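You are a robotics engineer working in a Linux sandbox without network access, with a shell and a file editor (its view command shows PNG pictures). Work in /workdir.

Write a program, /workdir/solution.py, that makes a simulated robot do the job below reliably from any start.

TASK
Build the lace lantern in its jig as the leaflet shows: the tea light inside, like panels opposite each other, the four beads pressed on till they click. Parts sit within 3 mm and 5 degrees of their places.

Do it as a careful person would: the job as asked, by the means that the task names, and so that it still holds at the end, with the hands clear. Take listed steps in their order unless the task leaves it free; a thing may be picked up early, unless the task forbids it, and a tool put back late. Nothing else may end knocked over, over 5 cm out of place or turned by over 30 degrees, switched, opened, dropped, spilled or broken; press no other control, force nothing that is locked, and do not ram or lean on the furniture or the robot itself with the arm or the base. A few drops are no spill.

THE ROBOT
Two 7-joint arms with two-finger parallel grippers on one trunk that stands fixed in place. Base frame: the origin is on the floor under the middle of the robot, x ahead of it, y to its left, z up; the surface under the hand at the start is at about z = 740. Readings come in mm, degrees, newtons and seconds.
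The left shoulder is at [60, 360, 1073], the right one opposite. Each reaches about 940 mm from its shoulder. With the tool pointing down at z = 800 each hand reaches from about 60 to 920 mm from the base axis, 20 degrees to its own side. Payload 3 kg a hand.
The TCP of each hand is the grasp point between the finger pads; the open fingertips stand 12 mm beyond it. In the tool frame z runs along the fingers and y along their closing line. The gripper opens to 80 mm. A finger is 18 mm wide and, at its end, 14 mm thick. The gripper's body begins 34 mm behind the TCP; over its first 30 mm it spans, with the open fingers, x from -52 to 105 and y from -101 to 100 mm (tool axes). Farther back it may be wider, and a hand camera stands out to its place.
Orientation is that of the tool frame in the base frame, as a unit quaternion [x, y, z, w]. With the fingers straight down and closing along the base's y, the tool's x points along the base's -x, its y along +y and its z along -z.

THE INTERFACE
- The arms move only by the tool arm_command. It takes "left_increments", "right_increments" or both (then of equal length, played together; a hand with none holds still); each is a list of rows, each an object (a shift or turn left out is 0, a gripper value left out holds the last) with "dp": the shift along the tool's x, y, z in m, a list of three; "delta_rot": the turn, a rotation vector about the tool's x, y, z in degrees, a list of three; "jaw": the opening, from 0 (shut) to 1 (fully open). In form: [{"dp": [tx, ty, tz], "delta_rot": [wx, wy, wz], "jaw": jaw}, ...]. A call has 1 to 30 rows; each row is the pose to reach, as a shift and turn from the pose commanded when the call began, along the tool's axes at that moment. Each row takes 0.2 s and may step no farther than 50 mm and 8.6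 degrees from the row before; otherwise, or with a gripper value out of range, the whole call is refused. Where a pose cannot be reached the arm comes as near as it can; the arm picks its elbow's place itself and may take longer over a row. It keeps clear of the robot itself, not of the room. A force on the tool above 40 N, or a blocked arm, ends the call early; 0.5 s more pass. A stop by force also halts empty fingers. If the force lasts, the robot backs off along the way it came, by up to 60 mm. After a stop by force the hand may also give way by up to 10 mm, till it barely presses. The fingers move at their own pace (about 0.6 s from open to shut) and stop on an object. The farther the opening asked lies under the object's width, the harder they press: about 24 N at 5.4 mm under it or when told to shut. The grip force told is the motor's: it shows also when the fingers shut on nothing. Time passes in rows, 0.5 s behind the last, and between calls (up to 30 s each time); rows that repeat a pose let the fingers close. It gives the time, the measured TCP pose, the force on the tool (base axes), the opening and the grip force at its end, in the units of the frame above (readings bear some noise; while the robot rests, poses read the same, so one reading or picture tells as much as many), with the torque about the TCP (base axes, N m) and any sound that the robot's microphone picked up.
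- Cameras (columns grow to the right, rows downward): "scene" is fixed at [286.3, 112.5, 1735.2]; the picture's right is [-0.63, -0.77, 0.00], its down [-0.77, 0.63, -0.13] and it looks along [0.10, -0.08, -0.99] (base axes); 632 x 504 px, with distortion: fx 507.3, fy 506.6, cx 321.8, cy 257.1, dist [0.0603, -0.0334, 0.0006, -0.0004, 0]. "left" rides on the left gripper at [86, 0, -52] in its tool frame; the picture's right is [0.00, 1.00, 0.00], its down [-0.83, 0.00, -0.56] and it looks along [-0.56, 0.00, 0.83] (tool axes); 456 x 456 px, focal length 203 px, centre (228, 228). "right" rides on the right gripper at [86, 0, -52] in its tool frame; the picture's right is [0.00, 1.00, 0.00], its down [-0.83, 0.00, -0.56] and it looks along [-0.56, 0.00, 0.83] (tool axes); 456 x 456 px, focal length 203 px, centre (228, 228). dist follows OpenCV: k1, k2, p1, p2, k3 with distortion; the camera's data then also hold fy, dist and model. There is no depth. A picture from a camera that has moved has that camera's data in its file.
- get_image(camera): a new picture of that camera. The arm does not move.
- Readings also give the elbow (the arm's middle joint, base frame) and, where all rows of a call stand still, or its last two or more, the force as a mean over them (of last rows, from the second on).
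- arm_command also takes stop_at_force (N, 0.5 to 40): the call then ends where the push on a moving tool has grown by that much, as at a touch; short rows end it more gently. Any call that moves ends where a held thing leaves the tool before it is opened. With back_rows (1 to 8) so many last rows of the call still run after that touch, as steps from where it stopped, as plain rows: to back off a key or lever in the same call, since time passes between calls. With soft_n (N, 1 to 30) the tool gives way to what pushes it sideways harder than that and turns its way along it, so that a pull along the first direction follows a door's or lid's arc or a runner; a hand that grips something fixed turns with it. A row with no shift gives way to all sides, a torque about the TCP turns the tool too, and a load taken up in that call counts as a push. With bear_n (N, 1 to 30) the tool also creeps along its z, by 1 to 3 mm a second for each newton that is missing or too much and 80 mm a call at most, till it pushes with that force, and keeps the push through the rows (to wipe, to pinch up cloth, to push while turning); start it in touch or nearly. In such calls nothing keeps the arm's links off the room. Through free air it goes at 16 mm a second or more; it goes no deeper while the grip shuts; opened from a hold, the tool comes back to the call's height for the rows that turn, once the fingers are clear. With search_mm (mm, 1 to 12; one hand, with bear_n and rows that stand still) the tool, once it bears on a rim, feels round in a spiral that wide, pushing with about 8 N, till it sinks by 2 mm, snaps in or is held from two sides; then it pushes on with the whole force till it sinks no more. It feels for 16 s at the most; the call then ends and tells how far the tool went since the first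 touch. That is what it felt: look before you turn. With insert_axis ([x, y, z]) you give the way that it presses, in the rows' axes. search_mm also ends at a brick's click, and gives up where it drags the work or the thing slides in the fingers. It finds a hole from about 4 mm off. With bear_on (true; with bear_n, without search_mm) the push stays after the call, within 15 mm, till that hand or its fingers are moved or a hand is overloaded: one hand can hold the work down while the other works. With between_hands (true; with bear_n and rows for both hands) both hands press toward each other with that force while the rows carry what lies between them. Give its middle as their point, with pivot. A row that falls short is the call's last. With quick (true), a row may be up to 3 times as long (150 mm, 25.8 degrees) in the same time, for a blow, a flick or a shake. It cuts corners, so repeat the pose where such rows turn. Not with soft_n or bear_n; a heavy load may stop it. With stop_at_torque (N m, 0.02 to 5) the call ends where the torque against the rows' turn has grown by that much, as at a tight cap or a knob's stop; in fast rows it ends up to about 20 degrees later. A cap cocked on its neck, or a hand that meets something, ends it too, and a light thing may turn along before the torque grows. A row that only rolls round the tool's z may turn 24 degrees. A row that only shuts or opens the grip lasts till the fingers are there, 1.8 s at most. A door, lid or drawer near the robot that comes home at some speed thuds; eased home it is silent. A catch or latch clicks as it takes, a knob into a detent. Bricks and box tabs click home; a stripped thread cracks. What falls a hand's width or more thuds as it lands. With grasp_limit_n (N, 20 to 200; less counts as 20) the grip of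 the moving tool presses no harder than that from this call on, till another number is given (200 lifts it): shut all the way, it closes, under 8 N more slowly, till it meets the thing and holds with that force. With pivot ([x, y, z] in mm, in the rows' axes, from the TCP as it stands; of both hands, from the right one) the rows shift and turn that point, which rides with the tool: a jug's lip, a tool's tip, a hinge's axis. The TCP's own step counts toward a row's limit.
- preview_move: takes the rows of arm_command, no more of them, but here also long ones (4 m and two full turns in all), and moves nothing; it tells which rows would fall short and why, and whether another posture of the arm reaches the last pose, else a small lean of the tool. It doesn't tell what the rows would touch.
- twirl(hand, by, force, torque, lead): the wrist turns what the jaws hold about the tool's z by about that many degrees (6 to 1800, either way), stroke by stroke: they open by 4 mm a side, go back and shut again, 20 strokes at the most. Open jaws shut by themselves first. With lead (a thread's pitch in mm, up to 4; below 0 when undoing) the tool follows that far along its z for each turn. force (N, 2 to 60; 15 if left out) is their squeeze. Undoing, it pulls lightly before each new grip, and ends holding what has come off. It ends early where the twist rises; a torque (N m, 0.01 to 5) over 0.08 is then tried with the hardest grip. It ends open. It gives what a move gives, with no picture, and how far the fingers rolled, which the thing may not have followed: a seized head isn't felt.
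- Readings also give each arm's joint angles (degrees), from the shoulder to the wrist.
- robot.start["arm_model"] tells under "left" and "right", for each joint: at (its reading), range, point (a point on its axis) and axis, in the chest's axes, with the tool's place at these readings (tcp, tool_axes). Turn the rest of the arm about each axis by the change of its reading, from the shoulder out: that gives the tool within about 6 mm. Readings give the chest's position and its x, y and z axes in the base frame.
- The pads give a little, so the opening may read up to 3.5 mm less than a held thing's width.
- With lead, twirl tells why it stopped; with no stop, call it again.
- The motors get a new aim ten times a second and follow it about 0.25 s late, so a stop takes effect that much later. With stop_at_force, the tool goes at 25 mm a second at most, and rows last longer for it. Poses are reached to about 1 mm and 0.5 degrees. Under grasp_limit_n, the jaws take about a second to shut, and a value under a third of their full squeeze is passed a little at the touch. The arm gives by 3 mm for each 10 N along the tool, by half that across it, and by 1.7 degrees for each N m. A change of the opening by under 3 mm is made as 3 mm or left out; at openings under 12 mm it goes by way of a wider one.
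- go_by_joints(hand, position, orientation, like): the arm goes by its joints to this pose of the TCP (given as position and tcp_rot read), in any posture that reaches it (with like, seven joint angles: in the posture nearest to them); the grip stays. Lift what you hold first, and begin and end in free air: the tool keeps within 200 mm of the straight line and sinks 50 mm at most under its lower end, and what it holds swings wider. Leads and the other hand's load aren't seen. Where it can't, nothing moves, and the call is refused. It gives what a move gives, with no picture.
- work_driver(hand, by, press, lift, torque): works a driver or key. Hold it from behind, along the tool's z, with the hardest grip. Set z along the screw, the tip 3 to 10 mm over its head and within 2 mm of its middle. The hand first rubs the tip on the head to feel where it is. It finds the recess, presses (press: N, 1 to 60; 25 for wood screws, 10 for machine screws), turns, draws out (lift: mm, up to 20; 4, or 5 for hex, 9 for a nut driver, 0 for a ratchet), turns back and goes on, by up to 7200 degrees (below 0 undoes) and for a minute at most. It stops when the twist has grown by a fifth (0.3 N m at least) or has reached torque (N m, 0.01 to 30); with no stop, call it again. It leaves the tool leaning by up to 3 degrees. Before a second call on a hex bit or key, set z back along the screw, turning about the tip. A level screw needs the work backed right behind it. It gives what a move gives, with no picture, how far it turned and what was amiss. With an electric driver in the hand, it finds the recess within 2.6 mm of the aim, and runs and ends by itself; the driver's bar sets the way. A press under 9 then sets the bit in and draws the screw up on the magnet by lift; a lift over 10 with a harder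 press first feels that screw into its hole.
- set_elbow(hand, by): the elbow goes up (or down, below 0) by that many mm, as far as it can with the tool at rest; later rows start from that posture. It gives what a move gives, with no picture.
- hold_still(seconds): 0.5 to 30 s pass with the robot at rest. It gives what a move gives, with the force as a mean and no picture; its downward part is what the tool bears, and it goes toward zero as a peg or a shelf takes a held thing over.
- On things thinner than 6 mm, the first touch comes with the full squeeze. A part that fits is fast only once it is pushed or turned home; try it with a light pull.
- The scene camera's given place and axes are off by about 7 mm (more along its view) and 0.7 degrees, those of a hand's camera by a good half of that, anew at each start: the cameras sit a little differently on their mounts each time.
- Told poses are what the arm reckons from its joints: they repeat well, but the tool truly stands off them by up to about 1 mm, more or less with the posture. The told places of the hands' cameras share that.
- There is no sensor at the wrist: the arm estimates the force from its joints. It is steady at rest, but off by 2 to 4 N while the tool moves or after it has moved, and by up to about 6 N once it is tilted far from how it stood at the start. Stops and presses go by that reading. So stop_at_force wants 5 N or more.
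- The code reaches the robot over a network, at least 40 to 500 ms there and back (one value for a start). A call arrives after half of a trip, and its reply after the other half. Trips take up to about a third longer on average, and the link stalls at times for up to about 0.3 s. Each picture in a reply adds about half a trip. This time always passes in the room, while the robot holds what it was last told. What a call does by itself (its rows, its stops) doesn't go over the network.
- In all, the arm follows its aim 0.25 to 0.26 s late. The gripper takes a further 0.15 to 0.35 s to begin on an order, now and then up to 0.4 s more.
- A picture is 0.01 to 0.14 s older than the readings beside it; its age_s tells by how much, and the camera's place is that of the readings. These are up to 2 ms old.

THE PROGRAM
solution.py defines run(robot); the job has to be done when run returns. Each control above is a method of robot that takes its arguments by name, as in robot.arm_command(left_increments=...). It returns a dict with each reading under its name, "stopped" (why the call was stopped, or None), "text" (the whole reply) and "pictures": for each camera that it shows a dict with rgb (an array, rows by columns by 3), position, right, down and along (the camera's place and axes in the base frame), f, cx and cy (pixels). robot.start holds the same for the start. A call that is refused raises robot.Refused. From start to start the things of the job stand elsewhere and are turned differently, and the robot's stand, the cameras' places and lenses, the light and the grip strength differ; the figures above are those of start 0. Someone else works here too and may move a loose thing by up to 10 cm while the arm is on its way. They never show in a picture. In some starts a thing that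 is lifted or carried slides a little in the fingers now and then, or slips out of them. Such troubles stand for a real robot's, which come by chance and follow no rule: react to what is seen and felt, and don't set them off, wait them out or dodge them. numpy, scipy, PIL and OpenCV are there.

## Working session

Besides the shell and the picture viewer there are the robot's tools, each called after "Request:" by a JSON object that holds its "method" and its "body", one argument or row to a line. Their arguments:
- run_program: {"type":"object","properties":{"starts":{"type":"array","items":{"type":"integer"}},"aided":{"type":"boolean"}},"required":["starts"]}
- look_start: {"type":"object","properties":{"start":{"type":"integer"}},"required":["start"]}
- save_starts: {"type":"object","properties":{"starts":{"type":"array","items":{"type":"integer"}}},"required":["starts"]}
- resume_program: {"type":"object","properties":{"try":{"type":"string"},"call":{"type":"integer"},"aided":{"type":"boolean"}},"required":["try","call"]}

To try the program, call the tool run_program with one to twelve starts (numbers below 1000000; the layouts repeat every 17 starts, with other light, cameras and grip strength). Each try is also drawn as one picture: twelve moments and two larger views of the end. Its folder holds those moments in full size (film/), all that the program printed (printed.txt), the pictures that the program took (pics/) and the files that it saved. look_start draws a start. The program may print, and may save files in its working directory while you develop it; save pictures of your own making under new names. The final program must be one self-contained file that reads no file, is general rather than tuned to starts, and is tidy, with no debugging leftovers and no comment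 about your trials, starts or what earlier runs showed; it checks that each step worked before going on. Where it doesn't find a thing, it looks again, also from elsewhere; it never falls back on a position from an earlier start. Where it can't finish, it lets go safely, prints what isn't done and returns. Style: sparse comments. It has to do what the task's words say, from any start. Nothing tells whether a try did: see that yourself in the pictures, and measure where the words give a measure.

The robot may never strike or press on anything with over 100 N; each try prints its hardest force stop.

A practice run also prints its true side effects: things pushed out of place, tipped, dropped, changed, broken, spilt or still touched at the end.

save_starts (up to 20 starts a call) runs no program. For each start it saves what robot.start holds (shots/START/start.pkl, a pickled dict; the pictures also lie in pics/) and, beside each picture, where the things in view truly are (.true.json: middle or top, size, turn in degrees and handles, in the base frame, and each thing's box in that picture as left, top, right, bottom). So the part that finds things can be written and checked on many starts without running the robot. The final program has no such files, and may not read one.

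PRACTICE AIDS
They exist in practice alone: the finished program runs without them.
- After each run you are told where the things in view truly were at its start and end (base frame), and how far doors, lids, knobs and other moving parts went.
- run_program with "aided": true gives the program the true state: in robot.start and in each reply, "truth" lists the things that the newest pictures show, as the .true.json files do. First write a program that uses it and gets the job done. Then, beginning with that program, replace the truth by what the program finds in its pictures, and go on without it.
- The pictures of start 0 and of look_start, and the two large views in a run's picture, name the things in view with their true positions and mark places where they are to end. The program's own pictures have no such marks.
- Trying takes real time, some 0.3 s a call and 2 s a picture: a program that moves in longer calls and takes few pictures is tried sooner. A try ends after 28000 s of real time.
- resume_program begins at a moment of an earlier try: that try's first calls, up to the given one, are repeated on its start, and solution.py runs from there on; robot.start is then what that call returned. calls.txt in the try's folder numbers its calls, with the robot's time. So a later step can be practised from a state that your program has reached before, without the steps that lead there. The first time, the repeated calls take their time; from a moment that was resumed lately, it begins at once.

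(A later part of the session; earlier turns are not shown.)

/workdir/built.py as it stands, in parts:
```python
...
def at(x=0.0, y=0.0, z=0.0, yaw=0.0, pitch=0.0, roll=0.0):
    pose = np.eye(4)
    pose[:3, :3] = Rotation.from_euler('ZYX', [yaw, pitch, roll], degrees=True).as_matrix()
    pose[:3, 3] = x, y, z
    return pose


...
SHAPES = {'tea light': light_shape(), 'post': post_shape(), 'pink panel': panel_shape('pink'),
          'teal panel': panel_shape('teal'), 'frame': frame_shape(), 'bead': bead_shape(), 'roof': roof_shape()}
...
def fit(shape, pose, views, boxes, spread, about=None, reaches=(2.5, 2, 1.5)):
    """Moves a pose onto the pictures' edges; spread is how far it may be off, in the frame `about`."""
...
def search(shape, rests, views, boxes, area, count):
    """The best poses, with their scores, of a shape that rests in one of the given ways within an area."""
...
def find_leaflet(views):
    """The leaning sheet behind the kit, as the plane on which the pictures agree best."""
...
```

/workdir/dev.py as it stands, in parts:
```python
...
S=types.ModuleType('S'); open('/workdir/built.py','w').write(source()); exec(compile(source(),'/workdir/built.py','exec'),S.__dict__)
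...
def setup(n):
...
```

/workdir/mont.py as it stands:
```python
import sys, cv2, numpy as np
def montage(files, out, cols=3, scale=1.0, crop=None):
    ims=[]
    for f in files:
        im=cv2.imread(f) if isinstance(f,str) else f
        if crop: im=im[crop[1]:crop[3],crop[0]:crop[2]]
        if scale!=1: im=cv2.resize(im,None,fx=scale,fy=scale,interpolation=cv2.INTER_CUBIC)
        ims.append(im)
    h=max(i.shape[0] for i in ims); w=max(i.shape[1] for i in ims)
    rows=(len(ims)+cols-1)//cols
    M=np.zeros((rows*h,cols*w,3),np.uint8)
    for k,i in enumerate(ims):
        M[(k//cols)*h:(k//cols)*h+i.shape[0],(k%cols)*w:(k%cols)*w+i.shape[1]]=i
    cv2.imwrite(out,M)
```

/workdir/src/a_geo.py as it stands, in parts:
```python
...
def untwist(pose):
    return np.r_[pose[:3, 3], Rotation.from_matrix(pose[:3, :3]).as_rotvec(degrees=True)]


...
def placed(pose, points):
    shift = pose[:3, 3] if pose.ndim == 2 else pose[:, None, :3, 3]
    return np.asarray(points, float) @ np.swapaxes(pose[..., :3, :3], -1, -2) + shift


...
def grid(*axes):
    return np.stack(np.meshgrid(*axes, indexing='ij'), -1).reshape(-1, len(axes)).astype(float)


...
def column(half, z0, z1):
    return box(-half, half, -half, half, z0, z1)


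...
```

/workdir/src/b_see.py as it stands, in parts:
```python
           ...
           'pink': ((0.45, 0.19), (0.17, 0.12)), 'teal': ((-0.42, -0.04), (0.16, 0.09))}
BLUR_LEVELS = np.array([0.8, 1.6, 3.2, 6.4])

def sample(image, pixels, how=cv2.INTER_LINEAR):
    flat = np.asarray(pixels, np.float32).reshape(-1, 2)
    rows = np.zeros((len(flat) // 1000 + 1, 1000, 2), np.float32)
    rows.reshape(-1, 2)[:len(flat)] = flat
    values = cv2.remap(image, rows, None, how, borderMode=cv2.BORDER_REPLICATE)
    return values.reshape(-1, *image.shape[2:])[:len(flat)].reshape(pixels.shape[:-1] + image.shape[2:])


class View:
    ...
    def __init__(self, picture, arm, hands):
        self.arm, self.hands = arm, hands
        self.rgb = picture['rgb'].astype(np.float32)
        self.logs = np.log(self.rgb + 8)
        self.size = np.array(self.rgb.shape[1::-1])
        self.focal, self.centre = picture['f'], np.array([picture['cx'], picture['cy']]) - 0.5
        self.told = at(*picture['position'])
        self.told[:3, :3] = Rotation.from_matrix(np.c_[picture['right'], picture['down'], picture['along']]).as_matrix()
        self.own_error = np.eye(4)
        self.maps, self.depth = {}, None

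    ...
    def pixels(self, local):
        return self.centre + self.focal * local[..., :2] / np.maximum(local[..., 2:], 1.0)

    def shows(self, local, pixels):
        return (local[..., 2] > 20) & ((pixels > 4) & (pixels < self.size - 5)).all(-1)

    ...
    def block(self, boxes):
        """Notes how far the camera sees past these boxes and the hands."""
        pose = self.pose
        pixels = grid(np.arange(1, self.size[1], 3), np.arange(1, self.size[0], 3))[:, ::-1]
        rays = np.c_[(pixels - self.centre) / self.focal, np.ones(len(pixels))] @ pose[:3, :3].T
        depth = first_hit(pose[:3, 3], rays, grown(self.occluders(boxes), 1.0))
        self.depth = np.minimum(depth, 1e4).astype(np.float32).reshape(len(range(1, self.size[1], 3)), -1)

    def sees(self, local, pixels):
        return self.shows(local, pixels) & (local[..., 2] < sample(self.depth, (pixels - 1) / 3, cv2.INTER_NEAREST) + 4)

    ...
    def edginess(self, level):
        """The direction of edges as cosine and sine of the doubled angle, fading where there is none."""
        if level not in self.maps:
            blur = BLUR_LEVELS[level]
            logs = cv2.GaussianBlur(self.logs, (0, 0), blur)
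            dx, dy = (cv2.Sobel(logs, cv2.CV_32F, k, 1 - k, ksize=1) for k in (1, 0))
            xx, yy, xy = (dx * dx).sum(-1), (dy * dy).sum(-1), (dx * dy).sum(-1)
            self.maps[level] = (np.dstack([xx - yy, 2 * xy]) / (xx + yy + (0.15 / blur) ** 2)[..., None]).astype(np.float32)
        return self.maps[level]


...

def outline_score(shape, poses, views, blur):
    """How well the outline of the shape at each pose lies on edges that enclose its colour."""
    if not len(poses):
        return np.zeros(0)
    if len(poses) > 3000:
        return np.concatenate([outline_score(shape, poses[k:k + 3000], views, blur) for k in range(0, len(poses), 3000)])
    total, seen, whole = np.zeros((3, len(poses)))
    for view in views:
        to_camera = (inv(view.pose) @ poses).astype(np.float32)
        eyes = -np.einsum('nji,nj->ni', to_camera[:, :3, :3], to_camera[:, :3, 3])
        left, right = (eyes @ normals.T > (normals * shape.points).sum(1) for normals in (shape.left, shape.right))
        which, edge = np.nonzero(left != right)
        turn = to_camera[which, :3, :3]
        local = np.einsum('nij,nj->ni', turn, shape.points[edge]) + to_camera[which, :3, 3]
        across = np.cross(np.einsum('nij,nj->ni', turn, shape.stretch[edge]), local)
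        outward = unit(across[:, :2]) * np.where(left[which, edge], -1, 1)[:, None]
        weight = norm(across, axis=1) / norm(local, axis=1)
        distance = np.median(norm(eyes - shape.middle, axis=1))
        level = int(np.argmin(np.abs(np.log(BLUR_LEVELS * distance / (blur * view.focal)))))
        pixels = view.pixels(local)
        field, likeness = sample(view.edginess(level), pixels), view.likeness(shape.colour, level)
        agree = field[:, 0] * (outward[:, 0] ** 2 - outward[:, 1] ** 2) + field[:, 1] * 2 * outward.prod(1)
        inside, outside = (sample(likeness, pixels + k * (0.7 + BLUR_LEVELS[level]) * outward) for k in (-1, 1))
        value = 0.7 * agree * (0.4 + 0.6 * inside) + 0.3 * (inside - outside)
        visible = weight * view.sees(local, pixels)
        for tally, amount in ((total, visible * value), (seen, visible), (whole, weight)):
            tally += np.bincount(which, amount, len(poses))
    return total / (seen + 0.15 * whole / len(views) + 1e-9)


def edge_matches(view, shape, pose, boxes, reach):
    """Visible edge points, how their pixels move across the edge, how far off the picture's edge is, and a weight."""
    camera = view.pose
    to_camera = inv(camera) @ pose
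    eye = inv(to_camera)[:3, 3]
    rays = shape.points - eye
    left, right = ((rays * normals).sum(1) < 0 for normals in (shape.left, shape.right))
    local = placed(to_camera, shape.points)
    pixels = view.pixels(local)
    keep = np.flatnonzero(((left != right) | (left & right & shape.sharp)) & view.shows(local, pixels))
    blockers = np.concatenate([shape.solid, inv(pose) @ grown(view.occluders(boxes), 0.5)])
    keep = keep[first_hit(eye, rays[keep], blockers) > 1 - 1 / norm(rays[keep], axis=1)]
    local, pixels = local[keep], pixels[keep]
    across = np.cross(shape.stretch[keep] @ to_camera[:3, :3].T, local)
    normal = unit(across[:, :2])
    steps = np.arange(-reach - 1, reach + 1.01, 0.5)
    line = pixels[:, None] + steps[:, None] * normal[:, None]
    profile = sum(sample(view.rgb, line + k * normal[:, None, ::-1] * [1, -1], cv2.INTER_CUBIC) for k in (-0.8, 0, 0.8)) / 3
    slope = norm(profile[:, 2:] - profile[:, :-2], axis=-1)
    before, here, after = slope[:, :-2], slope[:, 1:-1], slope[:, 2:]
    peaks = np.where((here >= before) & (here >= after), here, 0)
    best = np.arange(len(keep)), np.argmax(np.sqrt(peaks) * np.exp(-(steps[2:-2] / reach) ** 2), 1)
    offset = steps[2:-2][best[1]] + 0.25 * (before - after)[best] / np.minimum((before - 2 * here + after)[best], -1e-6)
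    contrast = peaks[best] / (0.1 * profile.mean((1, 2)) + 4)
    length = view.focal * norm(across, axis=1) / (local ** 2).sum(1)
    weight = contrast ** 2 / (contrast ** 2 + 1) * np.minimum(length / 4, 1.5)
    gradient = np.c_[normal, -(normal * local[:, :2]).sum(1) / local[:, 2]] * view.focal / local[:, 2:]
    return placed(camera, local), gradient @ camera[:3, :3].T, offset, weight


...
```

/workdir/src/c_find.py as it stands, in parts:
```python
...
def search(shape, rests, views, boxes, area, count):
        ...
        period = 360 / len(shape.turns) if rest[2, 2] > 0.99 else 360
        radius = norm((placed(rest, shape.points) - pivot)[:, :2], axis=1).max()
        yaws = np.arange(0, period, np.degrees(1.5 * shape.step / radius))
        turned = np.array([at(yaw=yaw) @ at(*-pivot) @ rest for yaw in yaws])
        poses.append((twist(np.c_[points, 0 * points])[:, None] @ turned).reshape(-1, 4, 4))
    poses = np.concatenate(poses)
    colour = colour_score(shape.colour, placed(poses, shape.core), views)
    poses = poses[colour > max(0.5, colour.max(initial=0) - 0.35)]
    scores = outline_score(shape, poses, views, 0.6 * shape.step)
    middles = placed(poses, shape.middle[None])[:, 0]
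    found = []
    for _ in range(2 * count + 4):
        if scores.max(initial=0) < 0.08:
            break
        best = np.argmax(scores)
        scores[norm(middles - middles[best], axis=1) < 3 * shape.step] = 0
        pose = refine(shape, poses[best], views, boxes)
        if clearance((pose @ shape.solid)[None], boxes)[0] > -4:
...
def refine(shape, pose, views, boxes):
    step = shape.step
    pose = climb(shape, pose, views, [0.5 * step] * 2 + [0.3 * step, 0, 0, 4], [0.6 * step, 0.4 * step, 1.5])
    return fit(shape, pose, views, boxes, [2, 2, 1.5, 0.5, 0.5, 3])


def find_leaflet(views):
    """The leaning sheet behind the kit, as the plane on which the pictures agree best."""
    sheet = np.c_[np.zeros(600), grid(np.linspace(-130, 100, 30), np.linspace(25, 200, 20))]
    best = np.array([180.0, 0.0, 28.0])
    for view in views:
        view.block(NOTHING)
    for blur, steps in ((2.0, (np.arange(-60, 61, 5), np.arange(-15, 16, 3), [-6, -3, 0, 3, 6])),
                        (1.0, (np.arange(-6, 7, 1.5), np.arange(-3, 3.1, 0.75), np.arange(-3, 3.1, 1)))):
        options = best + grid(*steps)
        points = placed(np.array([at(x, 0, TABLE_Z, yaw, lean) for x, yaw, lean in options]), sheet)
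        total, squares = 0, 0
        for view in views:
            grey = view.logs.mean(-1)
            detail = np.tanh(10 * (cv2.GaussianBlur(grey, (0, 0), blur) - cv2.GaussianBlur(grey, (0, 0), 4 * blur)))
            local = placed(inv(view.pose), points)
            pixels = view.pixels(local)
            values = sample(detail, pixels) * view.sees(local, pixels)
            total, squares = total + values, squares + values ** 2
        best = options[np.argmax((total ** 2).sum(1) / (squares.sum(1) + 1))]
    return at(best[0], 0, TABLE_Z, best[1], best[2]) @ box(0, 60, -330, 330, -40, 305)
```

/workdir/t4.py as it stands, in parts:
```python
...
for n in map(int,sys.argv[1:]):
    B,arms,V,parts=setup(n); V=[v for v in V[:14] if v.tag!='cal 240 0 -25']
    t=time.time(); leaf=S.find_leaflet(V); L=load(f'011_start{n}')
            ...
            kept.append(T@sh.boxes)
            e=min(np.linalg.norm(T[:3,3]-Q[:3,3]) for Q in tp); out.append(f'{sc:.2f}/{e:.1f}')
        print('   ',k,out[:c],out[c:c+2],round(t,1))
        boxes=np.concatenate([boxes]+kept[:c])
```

```bash
cd /workdir; cat > t5.py <<'E'
from dev import *
ims=[]
for n in (1,3,6):
    B,arms,V,parts=setup(n); V=[v for v in V[:14] if v.tag!='cal 240 0 -25']
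    for k,T in parts:
        if k=='bead' and T[2,3]<-22:
            row=[]
            for v in V:
                v.block(np.concatenate([Q@S.SHAPES[kk].boxes for kk,Q in parts if kk!='bead']))
                loc=S.placed(S.inv(v.pose)@T,[[0,0,10]]); px=v.pixels(loc)
                if v.sees(loc,px)[0]:
                    im=cv2.getRectSubPix(np.clip(v.rgb[...,::-1],0,255).astype(np.uint8),(32,32),tuple(px[0])); im=cv2.resize(im,None,fx=5,fy=5,interpolation=cv2.INTER_CUBIC)
                    cv2.putText(im,'%.2f'%S.outline_score(S.SHAPES['bead'],T[None],[v],1.2)[0],(3,12),0,.45,(0,0,255),1); row.append(im)
            print(n,T[:3,3],len(row)); ims+= (row+[np.zeros((160,160,3),np.uint8)]*11)[:11]
montage(ims,'v/a.png',11)
B,arms,V,parts=setup(3); V=[v for v in V[:14] if v.tag!='cal 240 0 -25']; leaf=S.find_leaflet(V)
P=S.placed(leaf,np.c_[-np.ones(400*220),S.grid(np.linspace(1,-1,220),np.linspace(1,-1,400))[:,::-1]])
ims=[]
for v in V:
    loc=S.placed(S.inv(v.pose),P); px=v.pixels(loc); ims.append((S.sample(v.rgb[...,::-1].copy(),px)*v.sees(loc,px)[:,None]).reshape(220,400,3).astype(np.uint8))
montage(ims,'v/b.png',4)
E
python3 t5.py
```

```text
1 [-199. -244.  -26.] 5
3 [-199.  -63.  -26.] 10
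6 [165.  57. -29.] 11
6 [-199.  -33.  -26.] 10
```

View /workdir/v/a.png

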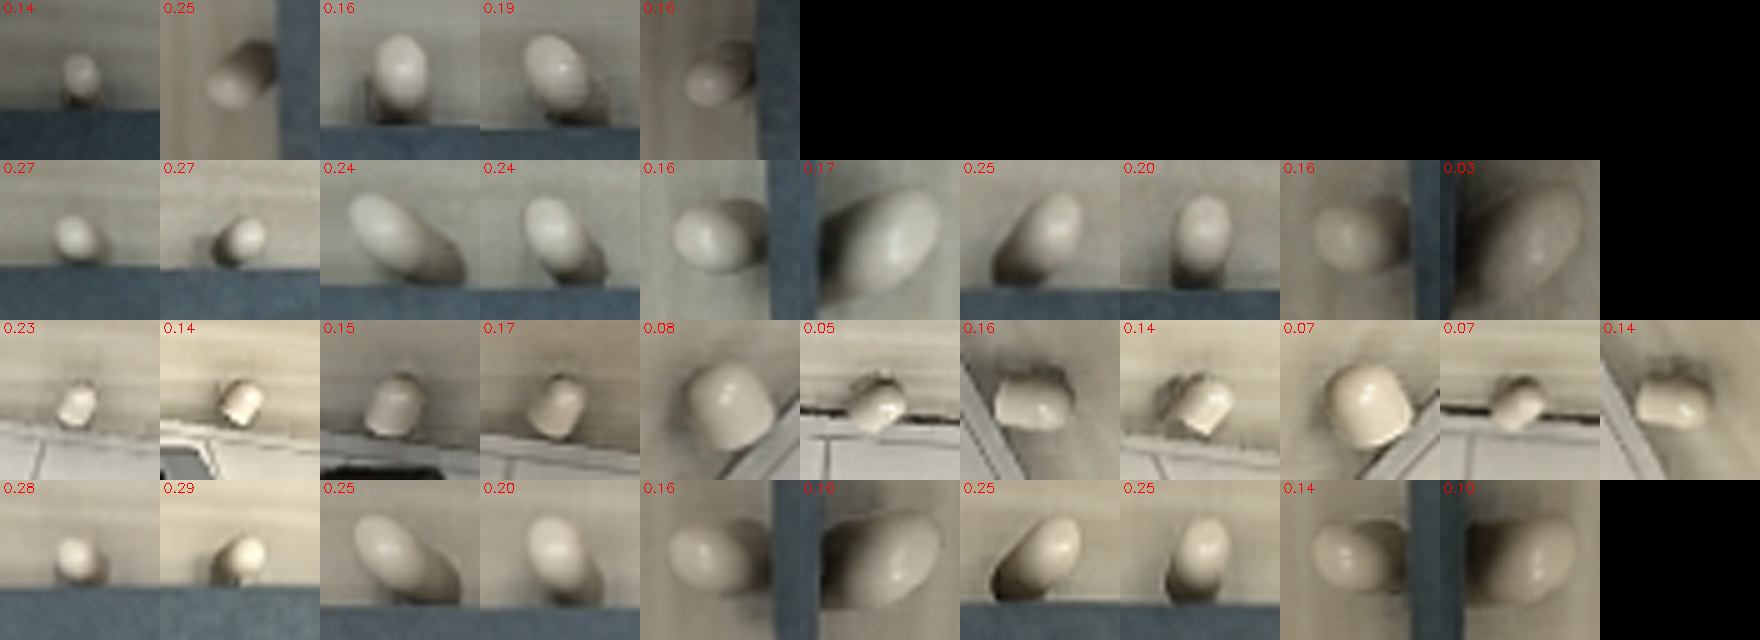

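View /workdir/v/b.png

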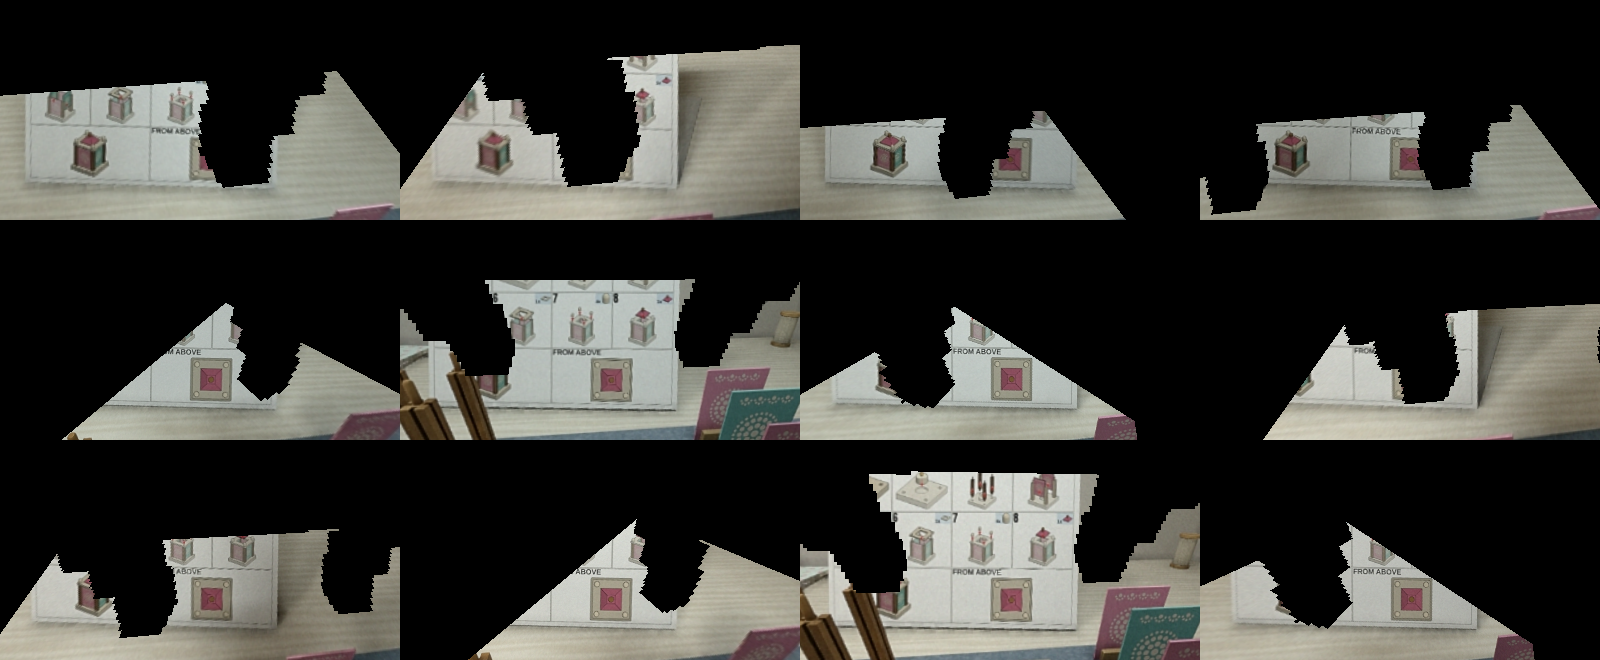

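```bash
cd /workdir; python3 - <<'E'
s=open('/workdir/src/b_see.py').read()
a=s.index("def outline_score"); b=s.index("def edge_matches")
s=s[:a]+'''def outline_score(shape, poses, views, blur, share=1.0):
    """How well the outline of the shape at each pose lies on edges that enclose its colour."""
    if not 0 < len(poses) <= 4000:
        return np.concatenate([[]] + [outline_score(shape, poses[k:k + 4000], views, blur, share)
                                      for k in range(0, len(poses), 4000)])
    some = np.random.default_rng(0).random(len(shape.points)) < share
    points, stretch = shape.points[some], shape.stretch[some]
    total, seen, whole = np.zeros((3, len(poses)))
    for view in views:
        to_camera = (inv(view.pose) @ poses).astype(np.float32)
        eyes = -np.einsum('nji,nj->ni', to_camera[:, :3, :3], to_camera[:, :3, 3])
        left, right = (eyes @ normals[some].T > (normals[some] * points).sum(1) for normals in (shape.left, shape.right))
        which, edge = np.nonzero(left != right)
        local = (to_camera[:, :3, :3] @ points.T + to_camera[:, :3, 3:])[which, :, edge]
        (x, y, z), (dx, dy, dz) = local.T, (to_camera[:, :3, :3] @ stretch.T)[which, :, edge].T
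        across = np.stack([dy * z - dz * y, dz * x - dx * z])
        weight = np.hypot(*across) + 1e-6
        nx, ny = across / np.where(left[which, edge], -weight, weight)
        distance = np.median(norm(eyes - shape.middle, axis=1))
        level = int(np.argmin(np.abs(np.log(BLUR_LEVELS * distance / (blur * view.focal)))))
        pixels, outward = view.pixels(local), np.c_[nx, ny] * (0.7 + BLUR_LEVELS[level])
        field, likeness = sample(view.edginess(level), pixels), view.likeness(shape.colour, level)
        agree = field[:, 0] * (nx * nx - ny * ny) + field[:, 1] * 2 * nx * ny
        inside, outside = sample(likeness, pixels - outward), sample(likeness, pixels + outward)
        value = 0.8 * agree * (0.3 + 0.7 * inside) + 0.2 * (inside - outside)
        weight /= np.sqrt(x * x + y * y + z * z)
        visible = weight * view.sees(local, pixels)
        for tally, amount in ((total, visible * value), (seen, visible), (whole, weight)):
            tally += np.bincount(which, amount, len(poses))
    return total / (seen + 0.15 * whole / len(views) ** 0.5 + 1e-9)


'''+s[b:]
s=s.replace("(0.15 / blur) ** 2","(EPS / blur) ** 2").replace("BLUR_LEVELS = ","EPS = 0.06\nBLUR_LEVELS = ")
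s=s.replace("""        return (local[..., 2] > 20) & ((pixels > 4) & (pixels < self.size - 5)).all(-1)""","""        within = np.abs(pixels - self.size / 2) < self.size / 2 - 5
        return (local[..., 2] > 20) & within[..., 0] & within[..., 1]""")
s=s.replace("""        return self.centre + self.focal * local[..., :2] / np.maximum(local[..., 2:], 1.0)""","""        return self.centre + local[..., :2] * (self.focal / np.maximum(local[..., 2:], 1.0))""")
s=s.replace("np.array([picture['cx'], picture['cy']]) - 0.5","np.float32([picture['cx'], picture['cy']]) - 0.5").replace("self.size = np.array(self.rgb.shape[1::-1])","self.size = np.float32(self.rgb.shape[1::-1])")
s=s.replace("""        pixels = grid(np.arange(1, self.size[1], 3), np.arange(1, self.size[0], 3))[:, ::-1]""","""        rows, columns = (np.arange(1, length, 3) for length in self.rgb.shape[:2])
        pixels = grid(rows, columns)[:, ::-1]""").replace(".reshape(len(range(1, self.size[1], 3)), -1)",".reshape(len(rows), -1)")
open('/workdir/src/b_see.py','w').write(s)
s=open('/workdir/src/c_find.py').read()
s=s.replace("""    scores = outline_score(shape, poses, views, 0.6 * shape.step)
""","""    if len(poses) > 3000:
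        poses = poses[np.argsort(outline_score(shape, poses, views, 0.6 * shape.step, 0.25))[-3000:]]
    scores = outline_score(shape, poses, views, 0.6 * shape.step)
""")
s=s.replace("[0.5 * step] * 2 + [0.3 * step, 0, 0, 4], [0.6 * step, 0.4 * step, 1.5])","[0.7 * step] * 2 + [0, 0, 0, 4], [0.6 * step, 0.5 * step, 0.4 * step, 1.2])").replace("[2, 2, 1.5, 0.5, 0.5, 3]","[2, 2, 0.2, 0.5, 0.5, 3]")
s=s.replace("sheet = np.c_[np.zeros(600), grid(np.linspace(-130, 100, 30), np.linspace(25, 200, 20))]","sheet = grid([0], np.linspace(-150, 150, 45), np.linspace(20, 160, 20))").replace("best = np.array([180.0, 0.0, 28.0])","best = np.array([180.0, 0.0, 31.0])")
s=s.replace("""((2.0, (np.arange(-60, 61, 5), np.arange(-15, 16, 3), [-6, -3, 0, 3, 6])),
                        (1.0, (np.arange(-6, 7, 1.5), np.arange(-3, 3.1, 0.75), np.arange(-3, 3.1, 1)))):
        options = best + grid(*steps)""","""((3.0, grid(range(-60, 61, 6), range(-15, 16, 3), [-4, 0, 4])),
                        (1.5, grid(*[range(-3, 4)] * 3) * [2, 1, 1.5]), (1.0, grid(*[range(-2, 3)] * 3) * [1, 0.5, 0.7])):
        options = best + steps""")
open('/workdir/src/c_find.py','w').write(s)
s=open('t4.py').read().replace("out.append(f'{sc:.2f}/{e:.1f}')","out.append(f'{sc:.2f}/{e:.1f}'+(str(T[:3,3].round()) if e>20 and k=='bead' else ''))").replace("print('   ',k,out[:c],out[c:c+2],round(t,1))","print('   ',k,*out[:c],'|',*out[c:c+2],' t',round(t,1))")
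open('t4.py','w').write(s)
E
export OMP_NUM_THREADS=1 OPENBLAS_NUM_THREADS=1; python3 t4.py 1 2 3 > o1.txt & python3 t4.py 4 5 6 > o2.txt; wait; cat o1.txt o2.txt
```

```text
start 1 leaflet [11.  29.5] [] 2.0
    post 0.49/0.1 0.44/3.6 0.43/0.4 0.41/2.1 |  t 4.6
    pink panel 0.47/1.3 0.47/1.3 | 0.19/81.9 0.13/86.6  t 1.9
    teal panel 0.50/1.0 0.50/1.0 | 0.49/0.8 0.44/0.4  t 1.9
    roof 0.51/0.6 |  t 1.5
    frame 0.78/0.3 | 0.15/276.5  t 6.2
    tea light 0.65/0.2 |  t 3.2
    bead 0.78/0.2 0.47/0.3 0.26/1.1 0.20/309.0[ 50. 356. -18.] | 0.19/306.3[ 67. 356. -18.] 0.19/322.2[ -3. 356. -18.]  t 4.0
start 2 leaflet [ 4.5 29.2] (np.float64(20.723513941480338), -85.0) 1.7
    post 0.50/0.4 0.44/4.2 0.42/2.0 0.40/0.6 |  t 3.0
    pink panel 0.47/0.3 0.44/1.8 | 0.44/1.8 0.19/133.0  t 1.2
    teal panel 0.51/1.9 0.50/1.5 | 0.50/0.9 0.41/0.7  t 1.2
    roof 0.57/0.5 |  t 1.3
    frame 0.76/0.6 | 0.16/298.7  t 3.9
    tea light 0.64/0.3 |  t 2.0
    bead 0.77/0.2 0.69/0.2 0.64/0.3 0.50/0.4 | 0.24/219.4[115. 193. -18.]  t 2.3
start 3 leaflet [-7.5 35. ] (np.float64(13.90100995567034), -98.0) 1.5
    post 0.47/0.2 0.43/3.0 0.42/0.4 0.40/2.6 |  t 3.3
    pink panel 0.48/0.2 0.45/1.3 | 0.45/1.3 0.27/42.5  t 1.3
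    teal panel 0.51/1.2 0.50/1.0 | 0.43/10.6 0.39/0.5  t 1.4
    roof 0.54/0.4 |  t 1.5
    frame 0.78/0.4 | 0.15/233.9  t 4.5
    tea light 0.66/0.3 | 0.17/298.0  t 3.3
    bead 0.77/0.2 0.72/0.6 0.44/0.5 0.30/0.8 | 0.21/457.3[ 51. 356. -18.] 0.20/463.1[ 67. 356. -18.]  t 4.0
start 4 leaflet [ 4.  29.5] (np.float64(20.851468216280594), -86.0) 2.0
    post 0.51/0.2 0.48/0.2 0.43/0.4 0.41/1.0 |  t 3.7
    pink panel 0.45/1.6 0.45/1.6 | 0.11/124.3  t 0.9
    teal panel 0.48/1.2 0.47/1.2 | 0.42/0.1 0.09/28.4  t 1.0
    roof 0.49/0.6 |  t 1.4
    frame 0.74/0.3 | 0.17/302.5  t 5.3
    tea light 0.63/0.4 |  t 2.6
    bead 0.78/0.2 0.78/0.2 0.71/0.3 0.64/0.1 | 0.22/422.7[ 68. 356. -18.] 0.14/422.2[ 87. 356. -18.]  t 2.8
start 5 leaflet [ 6.5 30.2] (np.float64(19.013917072637234), -84.0) 2.1
    post 0.48/0.2 0.42/3.0 0.39/0.5 0.38/1.8 |  t 4.9
    pink panel 0.42/1.6 0.21/54.3 |  t 1.0
    teal panel 0.47/1.8 0.38/1.0 | 0.09/28.5  t 1.2
    roof 0.54/0.3 |  t 1.4
    frame 0.75/0.4 | 0.18/306.9  t 4.7
    tea light 0.67/0.5 |  t 2.6
    bead 0.77/0.3 0.70/0.4 0.69/0.7 0.39/0.4 | 0.18/211.9[ 68. 356. -18.] 0.15/209.8[ 89. 356. -18.]  t 2.6
start 6 leaflet [-9.  30.2] (np.float64(18.361036650426875), -99.0) 2.0
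    post 0.49/0.1 0.44/0.5 0.44/4.3 0.42/0.1 |  t 5.2
    pink panel 0.49/1.2 0.49/1.3 | 0.10/134.7 0.09/125.2  t 2.2
    teal panel 0.50/1.0 0.50/0.8 | 0.43/10.3 0.39/0.4  t 2.1
    roof 0.55/0.6 |  t 2.1
    frame 0.77/0.2 | 0.14/213.8  t 4.5
    tea light 0.63/0.3 |  t 2.1
    bead 0.77/0.2 0.68/0.3 0.33/3.9 0.28/0.6 |  t 3.0
```

```bash
cd /workdir; cat > t6.py <<'E'
from dev import *
B,arms,V,parts=setup(2); V=[v for v in V[:14] if v.tag!='cal 240 0 -25']
sh=S.SHAPES['post']; boxes=np.array([S.column(66,-18,0)])
F=S.search(sh,[S.at(z=-4)],V,boxes,(-235,190,-400,400),4)
for sc,T in F: print(round(sc,2),S.untwist(T))
tp=[T for k,T in parts if k=='post']
for T in tp:
    print(T[:3,3],[S.outline_score(sh,(T@S.at(yaw=y))[None],V,b).round(2) for b in (1.2,2.4) for y in (0,15,30,45)])
    T2=S.fit(sh,T,V,boxes,[2,2,.2,.5,.5,3]); print('   ',S.untwist(T2),S.outline_score(sh,T2[None],V,1.2))
E
python3 t6.py
```

```text
0.5 [  0.12 129.72  -4.24   0.05  -0.22   0.15]
0.5 [  0.11 129.72  -4.24   0.05  -0.22   0.16]
0.44 [ 61.53 133.85  -3.8    0.34  -0.45  47.59]
0.44 [ 60.9  131.39  -4.26  -0.3   -0.06 -10.42]
0.44 [ 61.12 130.06  -4.19  -0.06  -0.52  63.44]
0.42 [ 61.4  188.56  -4.1   -0.86  -0.48  66.87]
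0.42 [ 59.77 189.17  -4.08  -0.01  -0.03  -2.2 ]
0.4 [  0.37 189.57  -4.24   0.1   -0.18  -1.49]
0.4 [  0.37 189.56  -4.25   0.1   -0.17  -1.76]
0.37 [ 60.78 194.77  -4.     0.51   0.4   -6.32]
0.36 [  0.69 138.32  -4.01  -0.02  -0.13  -3.44]
0.33 [  0.55 192.9   -4.12   0.46   0.7   66.87]
[ 60. 130.  -4.] [array([0.48]), array([0.41]), array([0.39]), array([0.4]), array([0.49]), array([0.47]), array([0.45]), array([0.47])]
    [ 60.1  129.81  -4.2    0.2   -0.02 -89.74] [0.48]
[ 60. 190.  -4.] [array([0.41]), array([0.37]), array([0.36]), array([0.36]), array([0.45]), array([0.43]), array([0.43]), array([0.43])]
    [ 59.76 189.26  -4.09   0.03  -0.   -91.8 ] [0.42]
[  0. 130.  -4.] [array([0.5]), array([0.4]), array([0.32]), array([0.27]), array([0.51]), array([0.44]), array([0.42]), array([0.42])]
    [  0.11 129.73  -4.24   0.22  -0.13 -89.8 ] [0.5]
[  0. 190.  -4.] [array([0.4]), array([0.36]), array([0.32]), array([0.29]), array([0.42]), array([0.42]), array([0.4]), array([0.4])]
    [  0.37 189.57  -4.24   0.21  -0.07 -91.56] [0.4]
```

```bash
cd /workdir; df -h . | tail -1; ls runs/011_start1/pics | head -12; ls runs/011_start1/pics | wc -l; du -sh runs/011_start1; head -12 runs/011_start1/calls.txt | cut -c1-200; grep -h -A12 "search_mm\|searched" runs/008_start0/printed.txt | head -20; cat runs/010_start0/printed.txt | cut -c1-260 | tail -42
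```

```text
/dev/vda        252G  2.1G   80G   3% /
000_left.json
000_left.png
000_right.json
000_right.png
000_scene.json
000_scene.png
002_left.json
002_left.png
004_right.json
004_right.png
008_left.json
008_left.png
88
42M	runs/011_start1
1 1.6 s arm_command
2 1.7 s get_image
3 3.4 s arm_command
4 3.6 s get_image
5 6.2 s arm_command
6 7.8 s arm_command
7 7.9 s get_image
8 9.6 s arm_command
9 9.7 s get_image
10 11.4 s arm_command
11 11.5 s get_image
12 14.6 s arm_command
settled 2 [-0.29 -0.24  0.1 ]
shut t 128.5 [393.1, 257.3, 763.0] [0.002, 1.0, -0.001, 0.003] F [-1.0, 0.1, 0.4] T [0.03, -0.17, 0.18] w 26.6 g 24.8 None None
settled 0 [ 0.04 -0.09  0.  ]
 t 137.0 [504.0, 26.9, 892.3] [0.001, 1.0, -0.003, 0.001] F [-1.3, 0.0, -1.0] T [0.05, -0.16, 0.15] w 26.6 g 24.3 None None
down t 143.0 [504.0, 26.5, 871.2] [0.001, 1.0, -0.002, 0.002] F [-0.9, -0.7, 0.0] T [0.17, -0.12, 0.22] w 26.6 g 23.9 stopped in row 26 (left hand): the force on the tool changed by as much as was asked; the commanded pose now lies on the row's line, as far al
     []
settled 2 [-0.3   0.25  0.  ]
shut t 154.5 [340.5, 112.3, 761.3] [0.004, 1.0, -0.002, 0.002] F [-0.2, -0.3, 0.6] T [0.12, -0.08, 0.17] w 0.0 g 16.6 None None
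settled 2 [ 0.33 -0.07  0.2 ]
 t 162.6 [460.8, 28.6, 898.5] [0.004, 1.0, -0.001, 0.002] F [-1.1, -1.3, 0.0] T [0.24, -0.05, 0.18] w 0.0 g 16.5 None None
down 5 t 165.2 [461.2, 28.5, 893.4] [0.004, 1.0, -0.001, 0.002] F [-0.2, 0.3, -0.8] T [0.09, 0.01, 0.25] w 0.0 g 16.8 stopped in row 9 (left hand): the force on the tool changed by as much as was asked; the commanded pose now lies on the row's line, as far alo
     []
down 10 t 166.9 [461.4, 28.4, 893.3] [0.004, 1.0, -0.001, 0.002] F [0.7, 0.7, -0.4] T [0.08, 0.05, 0.19] w 0.0 g 16.8 stopped in row 5 (left hand): the force on the tool changed by as much as was asked; the commanded pose now lies on the row's line, as far alo
     []
down 15 t 169.2 [461.3, 28.5, 893.3] [0.004, 1.0, -0.003, 0.004] F [-1.5, 0.5, 0.5] T [0.08, -0.23, 0.02] w 0.0 g 16.5 stopped in row 8 (left hand): the force on the tool changed by as much as was asked; the commanded pose now lies on the row's line, as far al
     []
down 20 t 172.0 [461.6, 28.0, 893.3] [-0.002, 1.0, -0.003, 0.004] F [-2.0, 0.1, 3.3] T [0.11, -0.3, 0.09] w 0.0 g 16.4 stopped in row 11 (left hand): the force on the tool changed by as much as was asked; the commanded pose now lies on the row's line, as far a
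     []
settled 0 [-0.2 -0.2 -0.4]
shut t 183.5 [453.6, 135.5, 760.9] [0.708, 0.706, 0.002, 0.003] F [-0.5, 2.5, -0.3] T [-0.19, -0.05, 0.24] w 14.8 g 24.7 None None
settled 1 [ 0.03 -0.33 -0.4 ]
 t 190.6 [546.0, 28.0, 897.9] [0.708, 0.706, 0.002, -0.001] F [-1.8, -0.5, -0.4] T [0.03, -0.26, 0.08] w 14.8 g 24.0 None None
down 5 t 194.7 [546.2, 28.3, 886.1] [0.708, 0.706, 0.002, -0.001] F [-2.4, 0.3, 1.2] T [0.0, -0.37, 0.18] w 14.8 g 23.8 stopped in row 17 (left hand): the force on the tool changed by as much as was asked; the commanded pose now lies on the row's line, as far 
     []
down 10 t 196.8 [546.3, 28.2, 886.0] [0.709, 0.705, 0.003, 0.003] F [-1.9, 0.3, 0.6] T [0.05, -0.26, 0.07] w 14.8 g 23.7 stopped in row 7 (left hand): the force on the tool changed by as much as was asked; the commanded pose now lies on the row's line, as far 
     []
down 15 t 199.3 [546.8, 27.4, 884.9] [0.709, 0.705, 0.003, 0.0] F [-1.8, -0.3, 1.0] T [0.12, -0.1, 0.09] w 14.8 g 23.5 stopped in row 9 (left hand): the force on the tool changed by as much as was asked; the commanded pose now lies on the row's line, as far al
     ['heard: snap']
down 20 t 202.4 [546.4, 27.5, 884.7] [0.709, 0.705, 0.002, 0.003] F [-3.0, -2.0, 1.7] T [0.24, -0.35, -0.03] w 14.8 g 23.9 stopped in row 13 (left hand): the force on the tool changed by as much as was asked; the commanded pose now lies on the row's line, as f
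     []
settled 1 [0.08 0.26 0.3 ]
shut t 215.6 [545.7, -306.2, 793.9] [-0.239, 0.971, 0.001, -0.002] F [0.5, 0.0, 0.3] T [-0.13, -0.07, -0.12] w 14.8 g 23.9 None None
settled 2 [ 0.3  0.1 -0.5]
 t 232.1 [503.7, -15.1, 919.9] [0.001, 1.0, -0.001, 0.0] F [0.5, -0.9, -0.8] T [0.19, 0.02, 0.06] w 14.8 g 24.1 None None
down t 234.6 [503.2, -14.7, 914.9] [0.001, 1.0, 0.0, 0.0] F [0.2, 0.0, 1.1] T [0.16, -0.1, 0.08] w 14.8 g 23.5 stopped in row 9 (right hand): the force on the tool changed by as much as was asked; the commanded pose now lies on the row's line, as far along as 
     []
```

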